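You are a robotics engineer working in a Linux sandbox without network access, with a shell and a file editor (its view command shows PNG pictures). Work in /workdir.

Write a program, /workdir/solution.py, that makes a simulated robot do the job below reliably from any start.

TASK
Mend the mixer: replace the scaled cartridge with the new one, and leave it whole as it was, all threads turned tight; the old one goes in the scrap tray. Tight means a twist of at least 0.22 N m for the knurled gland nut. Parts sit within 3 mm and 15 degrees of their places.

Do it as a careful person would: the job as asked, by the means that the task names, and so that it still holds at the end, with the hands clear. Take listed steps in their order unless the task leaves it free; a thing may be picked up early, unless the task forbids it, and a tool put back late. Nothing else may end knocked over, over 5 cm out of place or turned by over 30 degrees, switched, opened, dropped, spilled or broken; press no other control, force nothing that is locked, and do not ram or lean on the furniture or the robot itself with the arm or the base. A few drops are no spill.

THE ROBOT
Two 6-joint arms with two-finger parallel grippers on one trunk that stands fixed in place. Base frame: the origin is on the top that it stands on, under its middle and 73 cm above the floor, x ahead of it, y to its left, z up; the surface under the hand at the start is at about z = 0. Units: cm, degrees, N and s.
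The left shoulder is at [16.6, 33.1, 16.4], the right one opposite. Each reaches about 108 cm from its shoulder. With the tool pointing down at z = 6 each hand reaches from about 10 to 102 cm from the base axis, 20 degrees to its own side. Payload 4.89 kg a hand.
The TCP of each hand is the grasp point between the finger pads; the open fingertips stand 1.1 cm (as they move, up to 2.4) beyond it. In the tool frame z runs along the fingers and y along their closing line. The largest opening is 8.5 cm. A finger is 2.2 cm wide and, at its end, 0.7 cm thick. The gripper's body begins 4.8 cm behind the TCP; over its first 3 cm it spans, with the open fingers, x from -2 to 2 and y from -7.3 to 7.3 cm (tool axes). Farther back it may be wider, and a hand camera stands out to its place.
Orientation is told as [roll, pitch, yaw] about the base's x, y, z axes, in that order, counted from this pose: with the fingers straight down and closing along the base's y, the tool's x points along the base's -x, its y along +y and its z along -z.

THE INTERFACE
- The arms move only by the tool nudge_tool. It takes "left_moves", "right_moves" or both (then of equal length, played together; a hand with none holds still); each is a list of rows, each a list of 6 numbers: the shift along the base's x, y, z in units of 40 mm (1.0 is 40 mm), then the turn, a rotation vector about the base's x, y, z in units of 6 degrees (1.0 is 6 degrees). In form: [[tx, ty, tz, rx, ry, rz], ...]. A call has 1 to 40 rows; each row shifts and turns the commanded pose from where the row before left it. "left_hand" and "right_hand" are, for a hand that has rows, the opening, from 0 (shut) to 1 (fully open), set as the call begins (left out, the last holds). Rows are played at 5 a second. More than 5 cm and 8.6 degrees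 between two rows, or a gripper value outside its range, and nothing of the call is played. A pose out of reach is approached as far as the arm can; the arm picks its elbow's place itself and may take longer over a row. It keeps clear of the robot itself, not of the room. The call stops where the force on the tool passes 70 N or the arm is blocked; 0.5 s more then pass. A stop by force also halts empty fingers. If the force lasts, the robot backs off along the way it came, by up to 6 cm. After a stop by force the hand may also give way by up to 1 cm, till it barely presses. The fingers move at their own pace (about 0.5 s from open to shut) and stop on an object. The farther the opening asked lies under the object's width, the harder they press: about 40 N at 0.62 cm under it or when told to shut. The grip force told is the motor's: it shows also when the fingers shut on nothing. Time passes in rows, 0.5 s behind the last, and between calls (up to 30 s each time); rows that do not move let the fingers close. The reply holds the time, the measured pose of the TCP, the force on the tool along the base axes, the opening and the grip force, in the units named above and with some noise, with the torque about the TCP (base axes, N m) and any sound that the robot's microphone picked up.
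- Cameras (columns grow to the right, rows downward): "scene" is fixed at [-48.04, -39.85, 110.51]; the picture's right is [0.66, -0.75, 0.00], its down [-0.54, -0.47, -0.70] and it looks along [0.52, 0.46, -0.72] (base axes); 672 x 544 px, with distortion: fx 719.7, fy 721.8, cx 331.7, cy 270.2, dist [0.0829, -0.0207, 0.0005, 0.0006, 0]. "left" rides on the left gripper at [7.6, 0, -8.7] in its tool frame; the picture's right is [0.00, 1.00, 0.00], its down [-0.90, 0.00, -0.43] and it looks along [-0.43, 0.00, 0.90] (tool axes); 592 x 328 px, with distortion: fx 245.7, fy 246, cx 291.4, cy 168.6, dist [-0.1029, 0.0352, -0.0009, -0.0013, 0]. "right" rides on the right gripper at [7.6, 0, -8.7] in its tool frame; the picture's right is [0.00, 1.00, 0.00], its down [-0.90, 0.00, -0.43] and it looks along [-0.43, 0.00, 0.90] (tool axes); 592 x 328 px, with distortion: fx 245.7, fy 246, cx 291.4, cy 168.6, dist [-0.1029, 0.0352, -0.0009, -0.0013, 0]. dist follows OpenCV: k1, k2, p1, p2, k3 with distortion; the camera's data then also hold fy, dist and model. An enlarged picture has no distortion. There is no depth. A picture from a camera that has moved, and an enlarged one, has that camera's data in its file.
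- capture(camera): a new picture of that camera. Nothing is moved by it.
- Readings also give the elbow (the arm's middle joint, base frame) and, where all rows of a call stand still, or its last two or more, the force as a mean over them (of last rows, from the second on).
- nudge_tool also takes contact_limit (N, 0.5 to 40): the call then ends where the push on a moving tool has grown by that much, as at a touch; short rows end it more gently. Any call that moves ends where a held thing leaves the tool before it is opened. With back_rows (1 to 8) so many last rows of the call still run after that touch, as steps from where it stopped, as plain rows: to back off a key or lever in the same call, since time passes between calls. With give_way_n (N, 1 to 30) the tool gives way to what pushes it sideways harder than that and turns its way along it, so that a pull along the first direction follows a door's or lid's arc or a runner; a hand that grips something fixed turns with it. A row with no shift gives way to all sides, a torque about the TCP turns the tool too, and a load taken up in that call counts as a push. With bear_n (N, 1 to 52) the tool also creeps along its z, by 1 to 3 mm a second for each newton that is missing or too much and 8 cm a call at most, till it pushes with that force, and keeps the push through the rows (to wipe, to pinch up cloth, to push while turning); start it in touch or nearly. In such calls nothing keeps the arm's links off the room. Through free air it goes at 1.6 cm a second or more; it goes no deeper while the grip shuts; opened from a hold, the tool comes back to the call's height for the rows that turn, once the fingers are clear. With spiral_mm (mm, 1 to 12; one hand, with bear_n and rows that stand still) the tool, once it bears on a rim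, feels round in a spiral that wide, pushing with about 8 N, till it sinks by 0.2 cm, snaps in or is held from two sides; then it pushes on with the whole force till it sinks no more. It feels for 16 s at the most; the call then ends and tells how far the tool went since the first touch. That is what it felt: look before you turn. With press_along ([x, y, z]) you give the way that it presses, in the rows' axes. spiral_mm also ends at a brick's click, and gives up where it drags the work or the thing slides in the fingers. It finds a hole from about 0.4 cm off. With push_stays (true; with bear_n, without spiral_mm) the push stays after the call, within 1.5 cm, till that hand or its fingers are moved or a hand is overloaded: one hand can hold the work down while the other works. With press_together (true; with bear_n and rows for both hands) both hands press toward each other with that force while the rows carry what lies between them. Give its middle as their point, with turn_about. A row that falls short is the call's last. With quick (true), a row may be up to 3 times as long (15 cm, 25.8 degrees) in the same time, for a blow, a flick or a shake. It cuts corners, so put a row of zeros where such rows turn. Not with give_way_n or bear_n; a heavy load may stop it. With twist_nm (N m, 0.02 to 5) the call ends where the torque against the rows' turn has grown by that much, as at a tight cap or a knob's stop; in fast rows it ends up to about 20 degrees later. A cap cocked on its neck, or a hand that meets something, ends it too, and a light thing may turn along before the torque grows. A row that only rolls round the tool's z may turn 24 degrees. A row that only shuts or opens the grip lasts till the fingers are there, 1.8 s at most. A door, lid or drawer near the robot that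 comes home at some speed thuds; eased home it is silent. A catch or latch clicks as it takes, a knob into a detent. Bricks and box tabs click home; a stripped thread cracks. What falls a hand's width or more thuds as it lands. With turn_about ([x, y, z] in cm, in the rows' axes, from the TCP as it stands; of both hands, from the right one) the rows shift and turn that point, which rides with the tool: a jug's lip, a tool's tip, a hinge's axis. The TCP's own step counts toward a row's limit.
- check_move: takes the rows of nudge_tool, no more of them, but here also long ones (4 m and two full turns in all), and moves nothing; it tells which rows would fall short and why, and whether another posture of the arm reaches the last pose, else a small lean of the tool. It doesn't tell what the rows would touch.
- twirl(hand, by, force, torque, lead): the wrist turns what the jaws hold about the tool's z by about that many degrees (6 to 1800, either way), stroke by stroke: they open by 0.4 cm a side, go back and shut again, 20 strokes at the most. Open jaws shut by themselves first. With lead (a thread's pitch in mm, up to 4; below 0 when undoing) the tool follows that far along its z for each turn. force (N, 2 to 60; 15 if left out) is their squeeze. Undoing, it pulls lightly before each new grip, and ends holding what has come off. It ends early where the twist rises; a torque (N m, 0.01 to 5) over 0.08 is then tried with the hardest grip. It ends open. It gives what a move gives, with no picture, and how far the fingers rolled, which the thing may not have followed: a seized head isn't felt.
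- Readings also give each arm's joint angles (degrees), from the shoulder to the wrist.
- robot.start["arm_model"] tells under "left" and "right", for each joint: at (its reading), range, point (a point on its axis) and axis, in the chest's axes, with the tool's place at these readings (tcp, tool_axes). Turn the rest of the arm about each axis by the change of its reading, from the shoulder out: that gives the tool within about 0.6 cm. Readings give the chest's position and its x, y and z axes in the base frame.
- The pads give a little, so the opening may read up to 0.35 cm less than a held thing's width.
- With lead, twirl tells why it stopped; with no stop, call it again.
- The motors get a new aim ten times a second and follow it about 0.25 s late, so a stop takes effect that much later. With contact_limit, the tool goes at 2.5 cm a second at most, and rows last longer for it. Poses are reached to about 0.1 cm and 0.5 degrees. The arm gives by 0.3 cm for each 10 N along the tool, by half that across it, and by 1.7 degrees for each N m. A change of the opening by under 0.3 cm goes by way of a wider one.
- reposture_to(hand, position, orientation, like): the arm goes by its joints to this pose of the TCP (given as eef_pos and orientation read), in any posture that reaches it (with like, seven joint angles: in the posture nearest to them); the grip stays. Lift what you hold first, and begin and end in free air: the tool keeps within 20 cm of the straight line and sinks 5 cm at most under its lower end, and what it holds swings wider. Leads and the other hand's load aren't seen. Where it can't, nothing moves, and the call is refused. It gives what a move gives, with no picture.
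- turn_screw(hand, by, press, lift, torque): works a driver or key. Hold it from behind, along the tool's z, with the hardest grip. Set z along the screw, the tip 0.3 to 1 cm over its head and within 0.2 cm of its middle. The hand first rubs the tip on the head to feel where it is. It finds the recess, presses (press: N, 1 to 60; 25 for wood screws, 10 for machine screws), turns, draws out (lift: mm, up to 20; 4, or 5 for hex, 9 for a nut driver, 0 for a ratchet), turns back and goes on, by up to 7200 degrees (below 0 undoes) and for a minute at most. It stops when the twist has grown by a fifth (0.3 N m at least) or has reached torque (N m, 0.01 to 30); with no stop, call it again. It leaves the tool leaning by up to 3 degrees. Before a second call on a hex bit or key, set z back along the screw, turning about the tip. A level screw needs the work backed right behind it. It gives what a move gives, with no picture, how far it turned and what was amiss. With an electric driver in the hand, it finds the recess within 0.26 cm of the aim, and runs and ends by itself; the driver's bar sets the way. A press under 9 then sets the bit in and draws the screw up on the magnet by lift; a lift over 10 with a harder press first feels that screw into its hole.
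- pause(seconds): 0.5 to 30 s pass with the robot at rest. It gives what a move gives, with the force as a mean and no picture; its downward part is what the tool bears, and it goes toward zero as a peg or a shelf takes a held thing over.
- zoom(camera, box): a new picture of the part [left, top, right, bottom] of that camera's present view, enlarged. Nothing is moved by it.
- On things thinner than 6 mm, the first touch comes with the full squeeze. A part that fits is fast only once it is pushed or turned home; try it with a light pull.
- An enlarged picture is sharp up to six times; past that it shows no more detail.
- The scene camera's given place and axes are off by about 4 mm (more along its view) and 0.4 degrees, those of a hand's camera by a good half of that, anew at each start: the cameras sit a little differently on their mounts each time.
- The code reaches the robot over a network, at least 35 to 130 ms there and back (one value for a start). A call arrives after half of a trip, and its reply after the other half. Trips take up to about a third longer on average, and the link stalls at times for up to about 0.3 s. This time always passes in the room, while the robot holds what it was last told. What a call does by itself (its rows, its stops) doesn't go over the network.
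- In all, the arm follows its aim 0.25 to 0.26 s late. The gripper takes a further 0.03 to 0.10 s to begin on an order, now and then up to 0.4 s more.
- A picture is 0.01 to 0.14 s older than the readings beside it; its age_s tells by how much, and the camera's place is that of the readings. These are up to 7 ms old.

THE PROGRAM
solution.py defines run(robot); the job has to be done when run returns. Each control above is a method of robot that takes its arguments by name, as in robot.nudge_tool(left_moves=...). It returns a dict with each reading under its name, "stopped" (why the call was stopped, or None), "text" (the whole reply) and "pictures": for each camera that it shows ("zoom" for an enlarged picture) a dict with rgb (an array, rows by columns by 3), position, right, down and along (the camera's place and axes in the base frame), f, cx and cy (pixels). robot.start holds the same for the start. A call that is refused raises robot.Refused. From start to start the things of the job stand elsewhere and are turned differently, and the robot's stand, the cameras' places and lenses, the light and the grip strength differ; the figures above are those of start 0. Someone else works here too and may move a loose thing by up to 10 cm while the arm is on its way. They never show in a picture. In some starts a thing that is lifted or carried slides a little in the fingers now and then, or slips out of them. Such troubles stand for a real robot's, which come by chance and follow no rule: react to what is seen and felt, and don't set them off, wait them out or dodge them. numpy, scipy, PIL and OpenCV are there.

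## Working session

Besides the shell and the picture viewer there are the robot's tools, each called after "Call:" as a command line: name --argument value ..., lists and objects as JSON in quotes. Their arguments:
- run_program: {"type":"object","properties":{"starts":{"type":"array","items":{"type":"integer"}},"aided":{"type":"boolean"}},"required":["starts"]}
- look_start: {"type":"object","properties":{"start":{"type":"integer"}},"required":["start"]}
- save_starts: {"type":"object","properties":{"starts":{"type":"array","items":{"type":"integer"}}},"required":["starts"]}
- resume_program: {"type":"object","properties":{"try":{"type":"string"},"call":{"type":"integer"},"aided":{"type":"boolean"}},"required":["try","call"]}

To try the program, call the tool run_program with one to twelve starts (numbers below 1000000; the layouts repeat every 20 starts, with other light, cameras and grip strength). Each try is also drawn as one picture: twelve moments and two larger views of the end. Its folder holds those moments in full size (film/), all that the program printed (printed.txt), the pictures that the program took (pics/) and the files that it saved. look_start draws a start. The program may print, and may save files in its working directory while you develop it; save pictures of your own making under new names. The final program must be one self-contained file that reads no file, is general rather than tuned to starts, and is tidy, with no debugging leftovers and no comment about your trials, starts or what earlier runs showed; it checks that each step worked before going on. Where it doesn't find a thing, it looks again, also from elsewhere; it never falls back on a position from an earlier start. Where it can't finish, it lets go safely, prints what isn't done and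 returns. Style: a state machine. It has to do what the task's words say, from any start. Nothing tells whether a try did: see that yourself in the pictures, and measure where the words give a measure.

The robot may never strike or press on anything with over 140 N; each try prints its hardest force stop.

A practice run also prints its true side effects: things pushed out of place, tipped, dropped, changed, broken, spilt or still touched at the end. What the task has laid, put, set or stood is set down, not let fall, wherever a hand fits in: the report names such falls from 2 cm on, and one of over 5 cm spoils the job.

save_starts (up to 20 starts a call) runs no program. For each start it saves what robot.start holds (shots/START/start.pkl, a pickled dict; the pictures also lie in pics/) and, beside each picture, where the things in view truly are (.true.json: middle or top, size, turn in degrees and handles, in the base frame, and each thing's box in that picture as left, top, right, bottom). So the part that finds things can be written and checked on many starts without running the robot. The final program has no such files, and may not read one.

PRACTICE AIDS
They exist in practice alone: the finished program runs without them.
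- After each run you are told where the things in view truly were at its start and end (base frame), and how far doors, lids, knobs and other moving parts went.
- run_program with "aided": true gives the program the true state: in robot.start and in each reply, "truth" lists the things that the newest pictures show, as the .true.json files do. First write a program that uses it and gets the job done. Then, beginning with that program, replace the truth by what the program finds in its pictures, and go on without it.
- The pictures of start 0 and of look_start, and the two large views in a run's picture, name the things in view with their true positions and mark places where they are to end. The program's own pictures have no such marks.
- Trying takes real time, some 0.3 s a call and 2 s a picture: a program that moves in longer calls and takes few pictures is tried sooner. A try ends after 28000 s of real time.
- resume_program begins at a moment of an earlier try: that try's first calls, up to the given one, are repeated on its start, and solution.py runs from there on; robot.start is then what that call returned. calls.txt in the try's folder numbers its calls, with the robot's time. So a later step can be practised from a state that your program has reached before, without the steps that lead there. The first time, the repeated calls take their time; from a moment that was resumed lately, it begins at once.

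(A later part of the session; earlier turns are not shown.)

View /tmp/a.png

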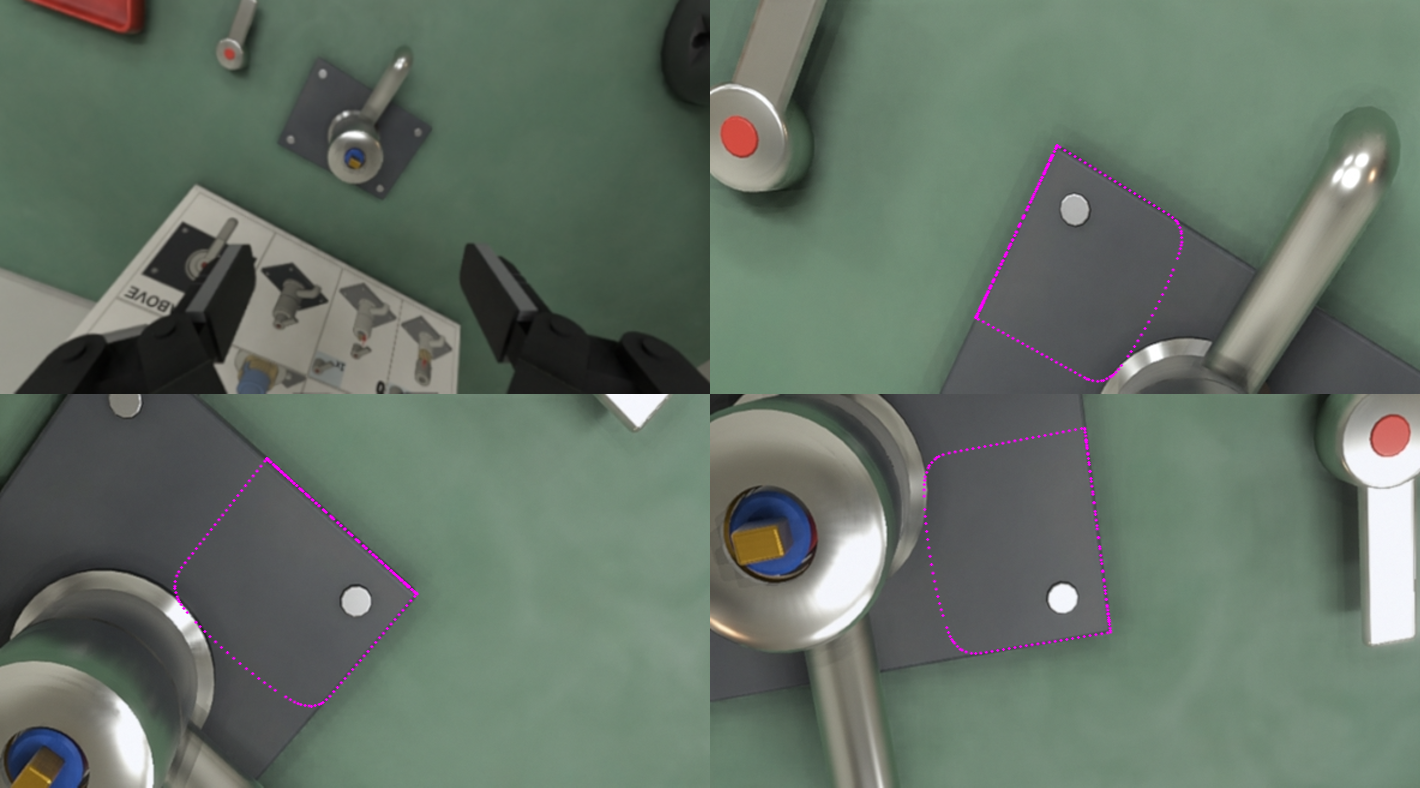

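```bash
cd /workdir; wc -l src/*; cat src/35_finding.py
```

```text
   83 src/10_geometry.py
  116 src/20_shapes.py
  171 src/30_vision.py
   80 src/33_room.py
  203 src/35_finding.py
  199 src/40_arm.py
   84 src/45_grasps.py
  480 src/50_job.py
 1416 total
# ---------------------------------------------------------------- finding

SEEN, SURE = .5, .6     # the match from which a part counts as seen, and from which no better one is sought
DOUBT = .08             # by how much an unusual pose has to match better than a usual one
MARKS = [(disc(.39), (x, y, .9)) for x in (-3.8, 3.8) for y in (-5.8, 5.8)] + [(disc(.47), (-.08, 0, 11.14))]


def table_tint(views):
    """The table fills most of the space before the robot."""
    points = grid(np.arange(10, 45), np.arange(-25, 35))
    return np.median(np.concatenate([sample(view.tints, view.project(points))[view.shows(points)] for view in views]), 0)


def share(views, colour, points):
    """For each point, in what share of the pictures that show it it has a colour."""
    shown = np.array([view.shows(points) for view in views])
    hits = np.array([sample(view.coloured(colour), view.project(points)) for view in views])
    return ((hits * shown).sum(0) / np.maximum(shown.sum(0), 1)).astype(np.float32)


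def find_box(inside, around, size, least):
    """The pose of the rectangle that has most of one map inside it and of another round it, or None."""
    span = np.arange(-(half := int(math.hypot(*size[:2]) / 2 / CELL) + 4), half + 1) * CELL
    best, found = least, None
    for yaw in range(-90, 90, 2):
        gap = beyond(frame(rotation=turn('z', yaw)), size, grid(span, span))
        means = [cv2.filter2D(image, -1, zone / np.float32(zone.sum()), borderType=cv2.BORDER_CONSTANT)
                 for image, zone in ((inside, gap < 0), (around, np.abs(gap - .75) < .75))]
        score = means[0] * means[1]
        if score.max() > best:
            best, found = score.max(), frame(MAP.reshape(-1, 3)[score.argmax()], turn('z', yaw))
    return found


def find_bare(views):
    """A map of where any picture shows the table itself."""
    return np.float32(share(views, 'table', MAP) > .1)


def find_tray(views):
    red = share(views, 'red', MAP + TRAY[2] * UP)
    return find_box(red, 1 - red, TRAY, .5)


def find_leaflet(bare):
    return find_box(1 - bare, bare, LEAFLET, .3)


def find_plate(views, bare):
    return find_box(share(views, 'dark', MAP + PLATE[2] * UP), bare, PLATE, .25)


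def slide(shape, pose, view, reach, step):
    """The pose, moved over the table to where the shape matches best, and that match."""
    shifts = grid(*[np.arange(-reach, reach + step / 2, step)] * 2).reshape(-1, 3)
    return shift(shape, pose, view, shifts, step * view.scale(pose[:3, 3]))


def sight_marks(view, mixer):
    """The plate's screws and the lever's dot: where each is on the mixer, and where in the picture."""
    for shape, point in MARKS:
        pose, _ = slide(shape, frame(apply(mixer, point)), view, 1., .08)
        pose = settle(shape, pose, [view], (.3, .3, 0, 0, 0, 0), .08)
        if match(shape, pose, view) > .62:
            yield view, point, view.project(pose[:3, 3])


def calibrate(sightings, mixer):
    """The camera's mount and the mixer's pose that agree best with the sightings, and how many of them agree."""
    def poses(values):
        return (HAND_CAMERA @ frame(values[:3], turn('xyz', *values[3:6])),
                frame((*values[6:8], 0)) @ mixer @ frame(rotation=turn('z', values[8])))

    def misses(values):
        mount, pose = poses(values)
        for view, _, _ in sightings:
            view.remount(mount)
        pixels = [view.project(apply(pose, point)) - pixel for view, point, pixel in sightings]
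        return np.r_[np.ravel(pixels) / .4, values / (.2, .2, .33, .25, .25, .25, 1, 1, 3)]

    best = least_squares(misses, np.zeros(9), loss='soft_l1').x
    return *poses(best), int((np.abs(misses(best)[:-9]).reshape(-1, 2).max(1) < 3).sum())


def face_spout(mixer, view):
    """Of the plate's two ways round, the one in which the lever points along -x, as the spout does."""
    return max((mixer @ frame(rotation=turn('z', yaw)) for yaw in (0, 180)),
               key=lambda pose: slide(LEVER.shape, pose @ frame(LEVER.seat * UP), view, 1., .1)[1])


def middle(kind, pose):
    return apply(pose, kind.shape.high[2] / 2 * UP)


def put_down(kind, rotation, point, level):
    """The pose of a part that is turned so and rests on a level, with its middle over a point."""
    lowest = (kind.shape.points @ rotation[2]).min()
    return frame(at_height(point - middle(kind, frame(rotation=rotation)), level - lowest), rotation)


def resting_turns(kind):
    for tilt, roll in ((0, 0), *kind.rests):
        for yaw in range(0, 360 if tilt % 180 else max(kind.period, 1), 15):
            yield turn('ZYZ', yaw, tilt, roll)


def patches(kind, view, room):
    """Where the table holds patches of a part's colour and size that nothing else accounts for."""
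    mask = np.uint8(view.coloured(kind.colour))
    for solid in room.tall_things(but=kind):
        mask[solid.shadow(view, 5) > 0] = 0
    gap = 2 * int(.15 * view.f / view.eye[2]) + 1
    _, _, stats, centres = cv2.connectedComponentsWithStats(cv2.morphologyEx(mask, cv2.MORPH_OPEN, np.ones((gap, gap))))
    for area, point in zip(stats[1:, cv2.CC_STAT_AREA], view.on_level(centres[1:], 1.5)):
        inside = (point[:2] > MAP[0, 0, :2]).all() and (point[:2] < MAP[-1, -1, :2]).all()
        if inside and 1 < area / view.scale(point) ** 2 < 40 and view.shows(point):
            yield point


def best(fits):
    return max(fits, key=lambda fit: fit[1], default=(None, 0.))


def likeliest(fits, count):
    return [pose for pose, _ in sorted(fits, key=lambda fit: -fit[1])[:count]]


def refit(kind, pose, view, reach):
    """The pose of a part that rests about so within some reach, or propped up by something, and its match."""
    lying = abs(pose[2, 2]) < .9
    lean, spin = 5 if lying and kind.period else 0, 10 if lying or kind.period else 0
    pose, _ = slide(kind.shape, pose, view, reach, reach / 12)
    fits = []
    for freedom, doubt in (((.4, .4, 0, lean, lean, spin), 0), ((.4, .4, .3, 10, 10, spin), DOUBT)):
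        for near in (.3, .1):
            pose = settle(kind.shape, pose, [view], freedom, near)
        if not doubt or -.15 < apply(pose, kind.shape.points)[:, 2].min() < PLATE[2] + .15:
            fits.append((pose, match(kind.shape, pose, view) - doubt))
    return best(fits)


def has_colour(kind, pose, view):
    inside = Solid(pose, kind.shape.points).shadow(view)
    return (view.coloured(kind.colour) * inside).sum() > .2 * inside.sum()


def lies_free(kind, pose, view, room):
    """Whether a fit is in plain sight and has the part's colour, with table, plate or tray round it; a drawing has not."""
    solid, border = Solid(pose, kind.shape.points), int(.4 * view.scale(pose[:3, 3]))
    around = solid.shadow(view, 2 * border) - solid.shadow(view, border)
    ground = np.max([view.coloured(colour) for colour in ('table', 'dark', 'red')], 0)
    sight = np.linspace(middle(kind, pose), view.eye, 60)
    gap = min(other.distance(sight).min() for other in [*room.tall_things(but=kind), Solid(room.mixer, prism(2.4, 9))])
    return gap > .2 and has_colour(kind, pose, view) and (ground * around).sum() > .5 * around.sum()


def find_resting(kind, point, view, room):
    """The pose of a part that rests in any way near a point, and its match."""
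    rough = [slide(kind.shape, put_down(kind, rotation, point, room.level(point)), view, 2.4, .2) for rotation in resting_turns(kind)]
    fits = [refit(kind, pose, view, .6) for pose in likeliest(rough, 8)]
    return best(fit for fit in fits if lies_free(kind, fit[0], view, room))


def find_on_mixer(kind, view, room):
    """The pose of a part that sits on the mixer, home or not, and its match."""
    lifts, body = np.outer(np.arange(-.2, 3.6, .05), UP), [(BODY, room.mixer)]
    rough = [shift(kind.shape, room.seat(kind) @ frame(rotation=turn('z', yaw)), view, lifts, 2.)
             for yaw in range(0, max(kind.period, 1), 15)]
    pose = settle(kind.shape, best(rough)[0], [view], (.01, .01, .3, .3, .3, 8 if kind.period else 0), .1, others=body)
    home = pose[2, 3] < kind.seat + .6
    fits = [(pose, match(kind.shape, pose, view, body) - (0 if home else DOUBT))]
    if fits[0][1] < SURE or not home:
        fits += [fit for fit in cocked_fits(kind, pose[:3, :3], view, room) if room.on_mixer(fit[0]) and has_colour(kind, fit[0], view)]
    return best(fits)


def cocked_fits(kind, rotation, view, room):
    """Poses in which a part may hang aslant on the mixer, and their matches."""
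    seat, body = room.seat(kind)[:3, 3], [(BODY, room.mixer)]
    shifts = np.concatenate([grid(*[np.arange(-1.6, 1.7, .2)] * 2).reshape(-1, 3) + lift * UP for lift in (1, 2, 3, 4)])
    leans = [turn('ZYZ', way, tilt, -way) for tilt in (10, 25, 40) for way in range(0, 360, 30)]
    rough = [shift(kind.shape, frame(seat, lean @ rotation), view, shifts, .15 * view.scale(seat)) for lean in leans]
    for pose in [room.parts[kind], *likeliest(rough, 5)]:
        for near in (.3, .1):
            pose = settle(kind.shape, pose, [view], (.4, .4, .6, 10, 10, 10 if kind.period else 0), near, others=body)
        if pose[2, 3] > kind.seat + .4:
            yield pose, match(kind.shape, pose, view, body) - DOUBT


def find_in_hand(kind, pose, view):
    """The pose of a held part that should be about there, and its match.

    It slides mostly along the fingers; more than that is believed only if it matches clearly better.
    """
    axes, spin = view.tool[:3, :3], 5 if kind.period else 0
    fits = []
    for across, freedom, doubt in ((0, (.01, .04, .3, 0, 0, spin), 0), (.6, (.2, .04, .3, 1, 6, spin), DOUBT)):
        shifts = grid(np.arange(-across, across + .01, .075), np.arange(-.9, .91, .075)).reshape(-1, 3)[:, (0, 2, 1)] @ axes.T
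        fit = settle(kind.shape, shift(kind.shape, pose, view, shifts, 2.)[0], [view], freedom, .1, axes)
        fits.append((fit, match(kind.shape, fit, view) - doubt))
    return best(fits)
```

```bash
cd /workdir; cat src/30_vision.py
```

```text
# ---------------------------------------------------------------- pictures

FINGERTIPS = ((0, 1., 2.6, 4.7, 6.5, 8.5), (2.4, 2.43, 2.39, 2.16, 1.77, 1.1))
HAND_CAMERA = frame((7.55, 0, -8.68), turn('YZ', -25.5, 90))
# Bounds of the tints, counted from the tint of the table.
COLOURS = {'table': ((-.1, -.12, -9), (.1, .12, 9)),
           'red': ((.4, -.35, -9), (9, 9, 9)),
           'blue': ((-9, .4, -9), (.12, 9, 9)),
           'brass': ((.2, -9, -9), (.8, -.4, 9)),
           'cream': ((.2, -.4, -.5), (.45, 0, 9)),
           'pale': ((.12, -.05, -.15), (.4, .35, 9)),
           'dark': ((.1, .08, -9), (.4, .35, -.05))}


def fingertip(opening):
    """How far the fingertips stand beyond the TCP."""
    return float(np.interp(opening, *FINGERTIPS))


def tint(rgb):
    """Red over green, blue over green and brightness, as logarithms."""
    logs = np.log(np.asarray(rgb, np.float32) + 6)
    return np.stack([logs[..., 0] - logs[..., 1], logs[..., 2] - logs[..., 1], logs.mean(-1)], -1)


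def sample(image, pixels):
    pixels = np.asarray(pixels, np.float32)
    flat = pixels.reshape(-1, pixels.shape[-2], 2)
    return cv2.remap(image, flat, None, cv2.INTER_LINEAR).reshape(pixels.shape[:-1] + image.shape[2:])


@dataclass
class Camera:
    """What is learnt of the hand camera: its pose in the tool frame, and the tint that it gives the table."""
    mount: np.ndarray
    table: np.ndarray = None


class View:
    """A picture of the hand camera, freed of distortion, with the pose of the tool that took it."""

    def __init__(self, picture, camera, tool, opening):
        self.f, self.middle = picture['f'], np.array([picture['cx'], picture['cy']])
        self.camera, self.tool, self.opening, self.rgb = camera, tool, opening, picture['rgb']
        self.remount(camera.mount)
        if 'dist' in picture:
            lens = lambda fy: np.array([[self.f, 0, self.middle[0]], [0, fy, self.middle[1]], [0, 0, 1]])
            self.rgb = cv2.undistort(self.rgb, lens(picture['fy']), np.array(picture['dist'], float), None, lens(self.f))
        self.size = np.array(self.rgb.shape[1::-1])
        self._blurred = {}

    def remount(self, mount):
        camera = self.tool @ mount
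        self.eye, self.axes = camera[:3, 3], camera[:3, :3]

    def project(self, points):
        local = (points - self.eye) @ self.axes
        return self.middle + self.f * local[..., :2] / np.maximum(local[..., 2:], .1)

    def scale(self, point):
        """Pixels to the cm at a point."""
        return self.f / max((point - self.eye) @ self.axes[:, 2], .1)

    def on_level(self, pixels, z):
        local = (np.asarray(pixels, float) - self.middle) / self.f
        rays = local @ self.axes[:, :2].T + self.axes[:, 2]
        return self.eye + rays * (z - self.eye[2]) / np.minimum(rays[..., 2:], -.05)

    def shows(self, points):
        """Which points lie in the picture and not behind the fingers."""
        pixels = self.project(points)
        inside = ((pixels > 3) & (pixels < self.size - 4)).all(-1)
        local = inverse(self.tool)
        eye = apply(local, self.eye)
        rays = apply(local, points) - eye
        share = 1 / np.maximum(1, np.maximum(rays[..., 2] / (fingertip(self.opening) + .1 - eye[2]), rays[..., 0] / (-1.2 - eye[0])))
        passing = eye + rays * share[..., None]
        return inside & ~((passing[..., 0] < 1.25) & (np.abs(passing[..., 1]) > self.opening / 2 - .03))

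    @cached_property
    def tints(self):
        return tint(cv2.GaussianBlur(self.rgb.astype(np.float32), (0, 0), 1.))

    def coloured(self, colour):
        """A mask of the pixels that have a colour."""
        low, high = COLOURS[colour] + self.camera.table
        return ((self.tints > low) & (self.tints < high)).all(-1).astype(np.float32)

    @cached_property
    def edges(self):
        """Thin edges: each pixel holds strength * (cos, sin) of twice the direction across its edge."""
        image = cv2.GaussianBlur(self.rgb.astype(np.float32), (0, 0), 1.)
        image /= cv2.GaussianBlur(image.mean(2), (0, 0), 12)[..., None] + 25
        dx, dy = cv2.Sobel(image, -1, 1, 0) / 8, cv2.Sobel(image, -1, 0, 1) / 8
        best = np.argmax(dx * dx + dy * dy, 2)[..., None]
        dx, dy = np.take_along_axis(dx, best, 2)[..., 0], np.take_along_axis(dy, best, 2)[..., 0]
        size = np.hypot(dx, dy) + 1e-6
        faint = max(2.5 * float(np.median(size)), .006)
        thin = cv2.Canny(np.int16(dx * 1e4), np.int16(dy * 1e4), faint * 1e4, faint * 1.6e4, L2gradient=True) > 0
        strength = thin / (size * (size + faint))
        return np.dstack([(dx * dx - dy * dy) * strength, 2 * dx * dy * strength])

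    def edge_strength(self, pixels, normals, blur):
        """Near 1 where an edge with that normal runs through the pixel, 0 where none is within the blur."""
        if blur not in self._blurred:
            self._blurred[blur] = cv2.GaussianBlur(self.edges, (0, 0), blur) * np.float32(blur * math.sqrt(2 * np.pi))
        found = sample(self._blurred[blur], pixels)
        x, y = normals[..., 0], normals[..., 1]
        return np.clip(found[..., 0] * (x * x - y * y) + found[..., 1] * 2 * x * y, 0, 1)

    def outline(self, shape, pose, others=()):
        """A shape's edges in this picture: points, pixels, normals and the share of each in the whole outline."""
        points, tangents = shape.outline(pose, self.eye)
        along = self.project(points + tangents) - self.project(points)
        lengths = np.linalg.norm(along, axis=1)
        shown = self.shows(points)
        for other in others:
            shown &= ~other[0].hides(other[1], points, self.eye)
        shares = lengths[shown] / max(lengths[shown].sum(), .6 * lengths.sum(), 1e-6)
        return points[shown], self.project(points[shown]), unit(along[shown, ::-1] * (1, -1)), shares


def match(shape, pose, view, others=()):
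    """How much of a shape's outline the picture bears out, from 0 to 1."""
    points, pixels, normals, shares = view.outline(shape, pose, others)
    return float(view.edge_strength(pixels, normals, 1.5) @ shares) if len(points) else 0.


def shift(shape, pose, view, shifts, blur):
    """The pose, moved by the one of some shifts at which the shape matches best, and that rough match."""
    points, _, normals, shares = view.outline(shape, pose)
    if len(points) < 8:
        return pose, 0.
    every = math.ceil(len(points) / 120)
    pixels = view.project(points[::every] + shifts[:, None])
    scores = view.edge_strength(pixels, normals[::every], max(1.5, round(blur))) @ shares[::every] * every
    return frame(shifts[scores.argmax()]) @ pose, scores.max()


def settle(shape, pose, views, freedom, reach=.15, axes=np.eye(3), others=()):
    """Draws a shape's outline onto the edges within reach of it.

    freedom: how far the pose may be off, as three shifts along and three turns about the axes.
    """
    slack = np.array(freedom, float) * np.repeat([1, np.pi / 180], 3)
    used = np.zeros(6)
    steps = np.linspace(-2.5, 2.5, 21)
    for progress in np.r_[np.linspace(0, 1, 8), 1, 1]:
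        pivot = apply(pose, (0, 0, (shape.low[2] + shape.high[2]) / 2))
        normal_matrix, pull = np.eye(6), -used
        for view in views:
            points, pixels, normals, shares = view.outline(shape, pose, others)
            if len(points) < 8:
                continue
            blur = max(reach * view.scale(pivot), 1.5) ** (1 - progress) * 1.5 ** progress
            found = view.edge_strength(pixels[:, None] + blur * steps[:, None] * normals[:, None], normals[:, None], .8)
            found = found * np.exp(-steps ** 2 / 2)
            weights = 150 * shares * np.minimum(found.sum(1) * blur / 8, 1) / blur ** 2
            offsets = blur * (found @ steps) / (found.sum(1) + 1e-6)
            depth = (points - view.eye) @ view.axes[:, 2]
            slope = np.c_[view.f * normals, -((pixels - view.middle) * normals).sum(1)] @ view.axes.T / depth[:, None]
            jacobian = np.c_[slope @ axes, np.cross(points - pivot, slope) @ axes] * slack
            normal_matrix = normal_matrix + jacobian.T @ (jacobian * weights[:, None])
            pull = pull + jacobian.T @ (weights * offsets)
        step = np.linalg.solve(normal_matrix, pull)
        used = used + step
        shift, spin = (step * slack).reshape(2, 3) @ axes.T
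        pose = frame(pivot + shift, Rotation.from_rotvec(spin).as_matrix()) @ frame(-pivot) @ pose
    return pose
```

```bash
cd /workdir; cat src/50_job.py
```

```text
# ---------------------------------------------------------------- the job

State = Enum('State', 'STOW SURVEY MEASURE SEARCH APPROACH GRIP UNSCREW LIFT SET_DOWN INSERT SCREW TIGHTEN PRESS '
                      'RELEASE CHECK RECOVER RETIRE DONE')
Goal = Enum('Goal', {'TABLE': 'standing on the table', 'TRAY': 'in the scrap tray', 'MIXER': 'fitted to the mixer'})

ERRANDS = [(NEW, Goal.TABLE), *((kind, Goal.TABLE) for kind in (LEVER, DOME, NUT, RING)), (OLD, Goal.TRAY),
           *((kind, Goal.MIXER) for kind in (NEW, RING, NUT, DOME, LEVER))]
TRIES = 14              # how often a state may be entered for one errand
TRAVEL_HEIGHTS = (16, 21, 26, 32, 40)
LOOKOUTS = [((34, -18, 38), 0), ((30, -18, 38), 180), ((30, 6, 38), 180), ((30, 28, 38), 180), ((30, 22, 38), 0)]
PLATE_LOOKOUTS = [((0, 0, 26), 0), ((0, 0, 17), -60), ((0, -3, 15.5), 60), ((0, 0, 17), 150), ((0, 0, 16), 0)]
THREAD = 7 * 360        # more than the gland nut ever needs to be turned
TIGHT = .22             # the twist at which it is tight (N m)


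def lookouts(attempt):
    """Stances from which the whole table is seen; other ones at each attempt."""
    shift = 0 if attempt == 1 else 6 * towards(100 * attempt) + 6 * UP
    return [Stance(np.add(position, shift), yaw + 20 * (attempt - 1)) for position, yaw in LOOKOUTS]


class Job:
    """The state machine. Each state is the method of that name, which gives the next state."""

    def __init__(self, robot):
        self.robot, self.arm = robot, Arm(robot, 'right')
        self.errands, self.visits = list(ERRANDS), Counter()
        self.views, self.room = [], None
        self.grasp, self.missed = None, []
        self.held = None        # the pose of the held part in the tool frame
        self.fast = False       # whether the part just fitted was felt to go home

    def run(self):
        state = State.STOW
        try:
            while state is not State.DONE:
                self.visits[state] += 1
                if self.visits[state] > TRIES:
                    raise Stuck(f'step {state.name} failed {TRIES} times')
                try:
                    state = getattr(self, state.name.lower())()
                except Slipped:
                    state = State.RECOVER
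            print('Done: the mixer is whole with its new cartridge, and the scaled one is in the tray.')
        except (Stuck, self.robot.Refused) as reason:
            self.give_up(reason)

    @property
    def kind(self):
        return self.errands[0][0]

    @property
    def goal(self):
        return self.errands[0][1]

    @property
    def pose(self):
        """Where the errand's part is."""
        return self.room.parts.get(self.kind) if self.held is None else self.arm.pose @ self.held

    @property
    def over_seat(self):
        return self.pose[2, 3] - self.kind.seat

    # ------------------------------------------------------------ states

    def stow(self):
        """The left arm is not needed: it swings up and aside, so that the right one reaches everything."""
        left = Arm(self.robot, 'left')
        for arm in (left, self.arm):
            arm.move(arm.stance.at(42), opening=WIDEST)
        for heading in np.linspace(left.heading(left.stance), 160, 5):
            left.move(Stance(left.base + 17 * towards(heading) + WRIST_OFFSET * towards(heading - 90) + 70 * UP, 90))
        return State.SURVEY

    def survey(self):
        self.arm.move(self.arm.stance.above(38))
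        for stance in map(self.arm.unwound, lookouts(self.visits[State.SURVEY])):
            if self.arm.reaches(stance):
                self.arm.move(stance)
                self.views.append(self.arm.look())
        if not self.views:
            return State.SURVEY
        self.arm.camera.table = table_tint(self.views)
        bare = find_bare(self.views)
        things = find_plate(self.views, bare), find_tray(self.views), find_leaflet(bare)
        if any(thing is None for thing in things):
            return State.SURVEY
        self.room = Room(bare, *things)
        return State.MEASURE

    def measure(self):
        """Looks at the mixer from several sides, which tells both its exact place and the camera's."""
        room, sightings, agreeing = self.room, [], 0
        room.parts = {kind: room.seat(kind) for kind in (DOME, LEVER)}
        for offset, yaw in PLATE_LOOKOUTS:
            if self.go(Stance(room.mixer[:3, 3] + offset, yaw)):
                view = self.arm.look_at(apply(room.mixer, 4 * UP), 8.5)
                if not sightings:
                    room.mixer = face_spout(room.mixer, view)
                sightings += sight_marks(view, room.mixer)
                self.arm.camera.mount, room.mixer, agreeing = calibrate(sightings, room.mixer)
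                room.parts = {kind: room.seat(kind) for kind in (OLD, RING, NUT, DOME, LEVER)}
        return State.SEARCH if agreeing >= 12 else State.SURVEY

    def search(self):
        """Looks for the part around where it last was, then all over the table."""
        kind, room, attempt, fits = self.kind, self.room, self.visits[State.SEARCH], []
        near, neck = (room.mixer if self.pose is None else self.pose)[:3, 3], apply(room.mixer, 8 * UP)
        nearby = [Stance(at_height(near, 24), self.arm.stance.yaw + yaw) for yaw in (40 * (attempt - 1), 150)]
        for stance in nearby + lookouts(attempt):
            if best(fits)[1] < SURE and self.go(stance, WIDEST):
                view = self.arm.look()
                points = sorted(patches(kind, view, room), key=lambda point: apart(point, near))[:5]
                fits += [find_resting(kind, point, self.arm.look_at(point, 5), room) for point in points]
                if self.pose is not None and best(fits)[1] < SURE and view.shows(neck):
                    fits.append(find_on_mixer(kind, self.arm.look_at(neck, 5), room))
        pose, score = best(fits)
        if score < SEEN:
            return State.SEARCH
        room.parts[kind] = pose
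        return self.judge()

    def approach(self):
        """Brings the open hand just over the part, and makes sure on the way that it is still there."""
        for self.grasp in self.grasps():
            if self.go(self.grasp.stance.raised(7), WIDEST, then=self.grasp.stance):
                break
        else:
            return State.SEARCH
        hover = apply(self.pose, self.kind.shape.points)[:, 2].max() + 3.4
        for height in (self.arm.stance.height, hover):
            if height < self.arm.stance.height:
                self.arm.move(self.grasp.stance.at(height), .8, opening=self.grasp.opening)
            if not self.see():
                return State.SEARCH
            grasps = [grasp for grasp in self.all_grasps(self.pose) if grasp.distance(self.grasp) < 1]
            if not grasps:
                return State.APPROACH
            self.grasp = min(grasps, key=self.grasp.distance)
        return State.GRIP

    def grip(self):
        arm, grasp = self.arm, self.grasp
        arm.move(grasp.stance.at(arm.stance.height), .3, opening=grasp.opening)
        arm.move(grasp.stance, .3, contact_limit=6)
        if arm.position[2] < grasp.stance.height + .4:
            arm.set_opening(0)
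            if self.gripping():
                self.held = inverse(arm.pose) @ self.pose
                threaded = self.kind is NUT and grasp.direct and self.room.on_mixer(self.pose) and self.over_seat < 1.2
                return State.UNSCREW if threaded else State.LIFT
            arm.set_opening(grasp.opening)
        self.missed.append(grasp)
        arm.move(arm.stance.raised(6), 1.)
        return State.SEARCH

    def unscrew(self):
        """Turns the nut back in long strokes till it follows a light pull."""
        arm = self.arm
        least, most = self.stroke()
        for _ in range(math.ceil(THREAD / (most - least))):
            self.regrip(least)
            arm.roll(most - least, twist_nm=1.2)
            if not arm.move(arm.stance.raised(.7), .1, contact_limit=6):
                return State.LIFT
        raise Stuck("the gland nut doesn't come off")

    def lift(self):
        arm = self.arm
        arm.move(arm.stance.raised(1.5), .3)
        arm.move(arm.stance.at(TRAVEL_HEIGHTS[0]), 1.5)
        ready = self.see_held() and self.grasp.direct and angle_between(self.pose[:3, 2], UP) < 6
        return State.INSERT if ready and self.goal is Goal.MIXER else State.SET_DOWN

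    def set_down(self):
        arm, room = self.arm, self.room
        scrapping = self.goal is Goal.TRAY and self.grasp.direct
        place = self.go_to_tray() if scrapping else self.go_to_bare_place()
        if place is None:
            return State.SET_DOWN
        self.see_held()
        stance = self.stance_for(place, self.held)
        arm.move(stance.raised(2), 1.5)
        if scrapping and not self.tray_below():
            return State.SET_DOWN
        if not arm.move(stance.raised(.6), .3, contact_limit=5):
            arm.move(stance.raised(-1.5), .12, contact_limit=4)
        self.check_grip()
        if arm.position[2] > stance.height + 1:
            room.rule_out(place[:3, 3])
            return State.SET_DOWN
        self.held = inverse(arm.pose) @ place
        return State.RELEASE

    def insert(self):
        arm, kind, seat = self.arm, self.kind, self.room.seat(self.kind)
        entry = (6.9 if kind is NEW else 11.) - kind.seat
        rest = .5 if kind is NUT else 0.
        for yaw in YAWS if not kind.period else range(0, 360, kind.period):
            place = seat @ frame(rotation=turn('z', yaw))
            stance = self.stance_for(place, self.held)
            if self.has_room(stance, [self.room.leaflet_solid()]) and self.go(stance.at(TRAVEL_HEIGHTS[0]), then=stance):
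                break
        else:
            return State.SET_DOWN
        for height in (entry + 1, entry):
            if not self.see_held():
                return State.SET_DOWN
            arm.move(self.stance_for(place, self.held).raised(height), .3)
        arm.move(self.stance_for(place, self.held).raised(-.3), .15, contact_limit=5)
        self.see_held()
        if self.over_seat > rest + 1:
            arm.bear(10, spiral_mm=3)
        if kind.period and self.over_seat > .3:
            arm.bear(8, [[0, 0, 0, 0, 0, angle / 6] for angle in [2] * 5 + [-2] * 10 + [2] * 5])
        if self.over_seat > rest + .3:
            arm.bear(10, spiral_mm=3)
        self.check_grip()
        if self.over_seat > rest + 1:
            self.grasp = replace(self.grasp, direct=False)
            return State.LIFT
        return State.SCREW if kind is NUT else State.PRESS

    def screw(self):
        """Runs the nut down in long strokes till it resists."""
        arm = self.arm
        least, most = self.stroke()
        for _ in range(math.ceil(THREAD / (most - least)) + 1):
            if arm.roll(least - arm.stance.yaw, twist_nm=TIGHT / 2):
                self.regrip((least + most) / 2)
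                return State.TIGHTEN
            self.regrip(most)
        return State.RELEASE

    def tighten(self):
        """Turns on in small steps till the twist is well over what is asked, or the fingers slip at more than that."""
        twists = []
        for _ in range(16):
            self.arm.roll(-2.5)
            twists.append(self.arm.mean_twist())
            self.fast = max(twists) > 1.2 * TIGHT
            if twists[-1] > 1.6 * TIGHT or self.fast and twists[-1] < max(twists) / 2:
                break
        return State.RELEASE if self.fast else State.SCREW

    def press(self):
        self.arm.bear(18 if self.kind in (DOME, LEVER) else 8, [Arm.STILL] * 8)
        self.fast = self.over_seat < .3
        return State.RELEASE

    def release(self):
        self.room.parts[self.kind], self.held, self.missed = self.pose, None, []
        self.arm.set_opening(self.grasp.opening)
        self.arm.move(self.arm.stance.raised(6), 1.5)
        return State.CHECK

    def check(self):
        return self.judge() if upright(self.pose) and self.see() else State.SEARCH

    def recover(self):
        """The part has fallen: lets it come to rest before looking for it."""
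        self.room.parts[self.kind], self.held, self.fast = self.pose, None, False
        self.arm.set_opening(self.grasp.opening)
        self.arm.move(self.arm.stance.above(TRAVEL_HEIGHTS[0]).eased(), 1.5)
        self.arm.wait(2)
        return State.SEARCH

    def retire(self):
        self.arm.move(self.arm.stance.above(30).eased(), opening=WIDEST)
        return State.DONE

    def give_up(self, reason):
        """Sets down what is held, takes the hand away, and tells what is left to do."""
        arm, steps = self.arm, []
        if self.held is not None:
            if self.over_seat > 1 or not self.room.on_mixer(self.pose):
                steps += [self.go_to_bare_place, lambda: arm.move(arm.stance.at(1), .3, contact_limit=5)]
            steps.append(lambda: arm.set_opening(self.grasp.opening))
        print(f'Gave up: {reason}.')
        for step in steps + [self.retire]:
            try:
                step()
            except (Slipped, Stuck, self.robot.Refused) as trouble:
                print(f'While letting go: {trouble}.')
        print('Not done: ' + '; '.join(f'{kind.name} {goal.value}' for kind, goal in self.errands) + '.')

    # ------------------------------------------------------------ judging

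    def judge(self):
        """Goes on to the next errand if the part is where this one wants it."""
        kind, room, pose = self.kind, self.room, self.pose
        if self.goal is Goal.TABLE:
            done = upright(pose) and not room.on_mixer(pose) and not room.in_tray(pose[:3, 3])
        elif self.goal is Goal.TRAY:
            done = room.in_tray(middle(kind, pose))
        else:
            snapped = kind is not DOME or self.arm.sounds[-1:] == ['snap']
            askew = kind.period and abs(wrap(bearing(pose[:3, 0]) - bearing(room.mixer[:3, 0]), kind.period)) > 10
            done = self.fast and snapped and room.on_mixer(pose) and abs(self.over_seat) < .5 and not askew
        self.fast = False
        if done:
            self.errands.pop(0)
            self.visits.clear()
            self.missed.clear()
        return State.APPROACH if self.errands else State.RETIRE

    def see(self):
        """Looks whether the part is still about where it was, and notes exactly where."""
        kind, room, point = self.kind, self.room, middle(self.kind, self.pose)
        view = self.arm.look_at(point, 4.5)
        if room.on_mixer(self.pose):
            pose, score = find_on_mixer(kind, view, room)
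            if abs(pose[2, 3] - kind.seat) < .35 and pose[2, 2] > .99:
                pose = frame(room.seat(kind)[:3, 3], turn('z', bearing((pose if kind.period else self.pose)[:3, 0])))
        else:
            pose, score = refit(kind, self.pose, view, 1.5)
            if score < SURE or pose[2, 2] < .999:
                other = find_resting(kind, point, view, room)
                if other[1] > score + DOUBT * (score > SEEN):
                    pose, score = other
        if score > SEEN - .05:
            room.parts[kind] = pose
        return score > SEEN - .05

    def gripping(self):
        return abs(self.arm.opening - self.grasp.width) < .5 and self.arm.squeeze > 8

    def check_grip(self):
        if self.arm.opening < self.grasp.width / 2 or self.arm.squeeze < 8:
            raise Slipped

    def see_held(self):
        """Looks how the part sits in the fingers now."""
        self.check_grip()
        pose, score = find_in_hand(self.kind, self.pose, self.arm.look_at(apply(self.arm.pose, UP), 3.6))
        if score > .3:
            self.held = inverse(self.arm.pose) @ pose
        return score > .3

    def tray_below(self):
        view = self.arm.look()
        floor = apply(self.room.tray, grid(np.arange(-4, 4.1, .5), np.arange(-3, 3.1, .5)) + TRAY_FLOOR * UP)
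        return self.all_coloured(view, 'red', floor.reshape(-1, 3))

    def all_coloured(self, view, colour, points):
        """Whether the points that the hand and the held part don't hide have a colour, all but a few."""
        hidden = Solid(self.pose, self.kind.shape.points).shadow(view, 8)
        points = points[view.shows(points) & (sample(hidden, view.project(points)) == 0)]
        return len(points) < 20 or share([view], colour, points).mean() > .96

    # ------------------------------------------------------------ planning

    def stance_for(self, pose, held):
        """The stance in which a part that is held so has that pose, as nearly as the fingers' level line allows."""
        tool = pose @ inverse(held)
        stance = Stance(np.zeros(3), bearing(tool[:3, 1]) - 90, math.degrees(math.asin(tool[2, 0])))
        return self.arm.unwound(Stance(pose[:3, 3] - apply(stance.pose, held[:3, 3]), stance.yaw, stance.pitch))

    def clearance(self, stances, solids, opening):
        balls = [self.arm.balls(stance, opening) for stance in stances]
        if self.held is not None:
            points = apply(self.held, self.kind.shape.points[::40])
            balls += [(apply(stance.pose, points), np.zeros(len(points))) for stance in stances]
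        middles, radii = (np.concatenate(column) for column in zip(*balls))
        return min((solid.distance(middles) - radii).min() for solid in solids)

    def has_room(self, stance, solids, margin=1.):
        return self.arm.allows(stance) and self.clearance([stance], solids, self.grasp.opening) > margin

    def go(self, goal, opening=None, then=None):
        """Goes up, across and down to a stance, if that is free and in reach, and so is a further one."""
        arm, goal = self.arm, self.arm.unwound(goal)
        solids, width = self.room.things(but=self.kind if self.held is not None else None), opening or arm.opening
        if self.clearance([goal], solids, width) < 0:
            return False
        for height in TRAVEL_HEIGHTS:
            up, over = arm.stance.above(height).eased(), goal.above(height)
            gap = self.clearance(up.way_through([over.eased(), over], 2, 12), solids, width)
            if gap > 1.5 and arm.reaches(up, over.eased(), over, goal, then or goal):
                if up.height > arm.stance.height + .3 or up.pitch < arm.stance.pitch:
                    arm.move(up, 2.5)
                arm.move(over, via=[over.eased()], opening=opening)
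                if over.height > goal.height:
                    arm.move(goal, 2.5)
                return True
        return False

    def all_grasps(self, pose):
        grasps = list(direct_grasps(self.kind, pose)) if upright(pose) else []
        if not grasps or not self.room.on_mixer(pose):
            grasps += other_grasps(self.kind, pose)
        return [replace(grasp, stance=self.arm.unwound(grasp.stance)) for grasp in grasps]

    def grasps(self):
        """The ways to take the part that leave the hand room, the best first; last those that brush the leaflet."""
        leaflet, *others = self.room.things(but=self.kind)
        if self.room.on_mixer(self.pose):
            others = [self.room.wall]
        costs = {}
        for grasp in self.all_grasps(self.pose):
            soft, hard = (self.clearance([grasp.stance], solids, grasp.opening) for solids in ([leaflet], others))
            if soft > -1.2 and hard > -.2 and self.arm.allows(grasp.stance):
                misses = sum(grasp.distance(other) < 1.5 for other in self.missed)
                costs[grasp] = grasp.cost - min(soft, hard, 1.5) + misses + 3 * (soft < -.2)
        return sorted(costs, key=costs.get)

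    def handy(self, place, solids):
        """Whether the part could well be taken from a place again."""
        stances = (grasp.stance for grasp in self.all_grasps(place) if grasp.cost < DETOUR)
        stances = (stance for stance in stances if self.has_room(stance, solids, 2) and self.arm.allows(stance.at(24)))
        return any(self.arm.reaches(stance.at(24), stance) for stance in itertools.islice(stances, 2))

    def bare_places(self, solids):
        """Free points of the table; first those near the mixer and well within the arm's reach."""
        room, base = self.room, self.arm.base
        points = MAP[::4, ::4][cv2.distanceTransform(np.uint8(room.bare), cv2.DIST_L2, 5)[::4, ::4] * CELL > 5]
        points = points[np.min([solid.distance(points) for solid in solids], 0) > 6.5]
        points = [point for point in points if min(apart(point, base * (abs(k), k, 0)) for k in (-1, 0, 1)) > 22]
        return sorted(points, key=lambda point: apart(point, room.mixer[:3, 3]) + 2 * max(abs(apart(point, base) - 52), 16))

    def go_to_bare_place(self):
        """Takes the held part over a free place, and gives its pose there; None if the place turns out to be taken."""
        solids = self.room.things(but=self.kind)
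        for point, yaw in itertools.product(self.bare_places(solids), sorted(range(-150, 181, 30), key=abs)):
            place = put_down(self.kind, turn('z', yaw) @ self.grasp.resting, point, 0)
            stance = self.stance_for(place, self.held)
            fit = self.has_room(stance, solids, 3) and self.handy(place, solids)
            if fit and self.go(stance.at(TRAVEL_HEIGHTS[0]), then=stance):
                around = point + grid(*[np.arange(-3.5, 3.6, .5)] * 2).reshape(-1, 3)
                if self.all_coloured(self.arm.look(), 'table', around):
                    return place
                self.room.rule_out(point)
                return None
        raise Stuck('there is no free place on the table')

    def go_to_tray(self):
        """Takes the held part over the tray, and gives its pose in it; None if the tray is not where it was."""
        room, kind = self.room, self.kind
        for yaw in YAWS:
            place = put_down(kind, turn('z', yaw) @ self.grasp.resting, room.tray[:3, 3], TRAY_FLOOR)
            stance = self.stance_for(place, self.held)
            if self.has_room(stance, room.things(but=kind), .3) and self.go(stance.at(22), then=stance):
                break
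        tray = find_tray([self.arm.look()])
        for stance in lookouts(self.visits[State.SET_DOWN]):
            if tray is None and self.go(stance):
                tray = find_tray([self.arm.look()])
        if tray is not None:
            moved, room.tray = apart(tray[:3, 3], room.tray[:3, 3]), tray
            if moved < 1.5 and apart(self.pose[:3, 3], place[:3, 3]) < 1.5:
                return place

    def stroke(self):
        """The least and the greatest yaw between which the hand can turn freely on the mixer."""
        arm, room = self.arm, self.room
        low = Stance(at_height(room.mixer[:3, 3], NUT.seat + NUT.hold))
        solids = [room.leaflet_solid()] + [Solid(pose, kind.shape.points) for kind, pose in room.parts.items() if not room.on_mixer(pose)]
        yaws = arm.heading(low) + np.arange(-160, 161, 20)
        runs = itertools.groupby(yaws, lambda yaw: self.has_room(low.turned_to(yaw), solids, 0))
        longest = max((list(run) for free, run in runs if free), key=len, default=[])
        if len(longest) < 5:
            raise Stuck('there is no room to turn the gland nut')
        return longest[0], longest[-1]

    def regrip(self, yaw):
        """Takes the nut anew, at another yaw."""
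        arm = self.arm
        foot = self.room.seat(NUT)[:3, 3] + .2 * UP
        arm.set_opening(self.grasp.opening)
        arm.roll(yaw - arm.stance.yaw)
        arm.move(Stance(foot + NUT.hold * UP, yaw), .3)
        arm.set_opening(0)
        self.check_grip()
        self.held = inverse(arm.pose) @ frame(foot, turn('z', yaw) @ self.grasp.resting)


def run(robot):
    Job(robot).run()
```

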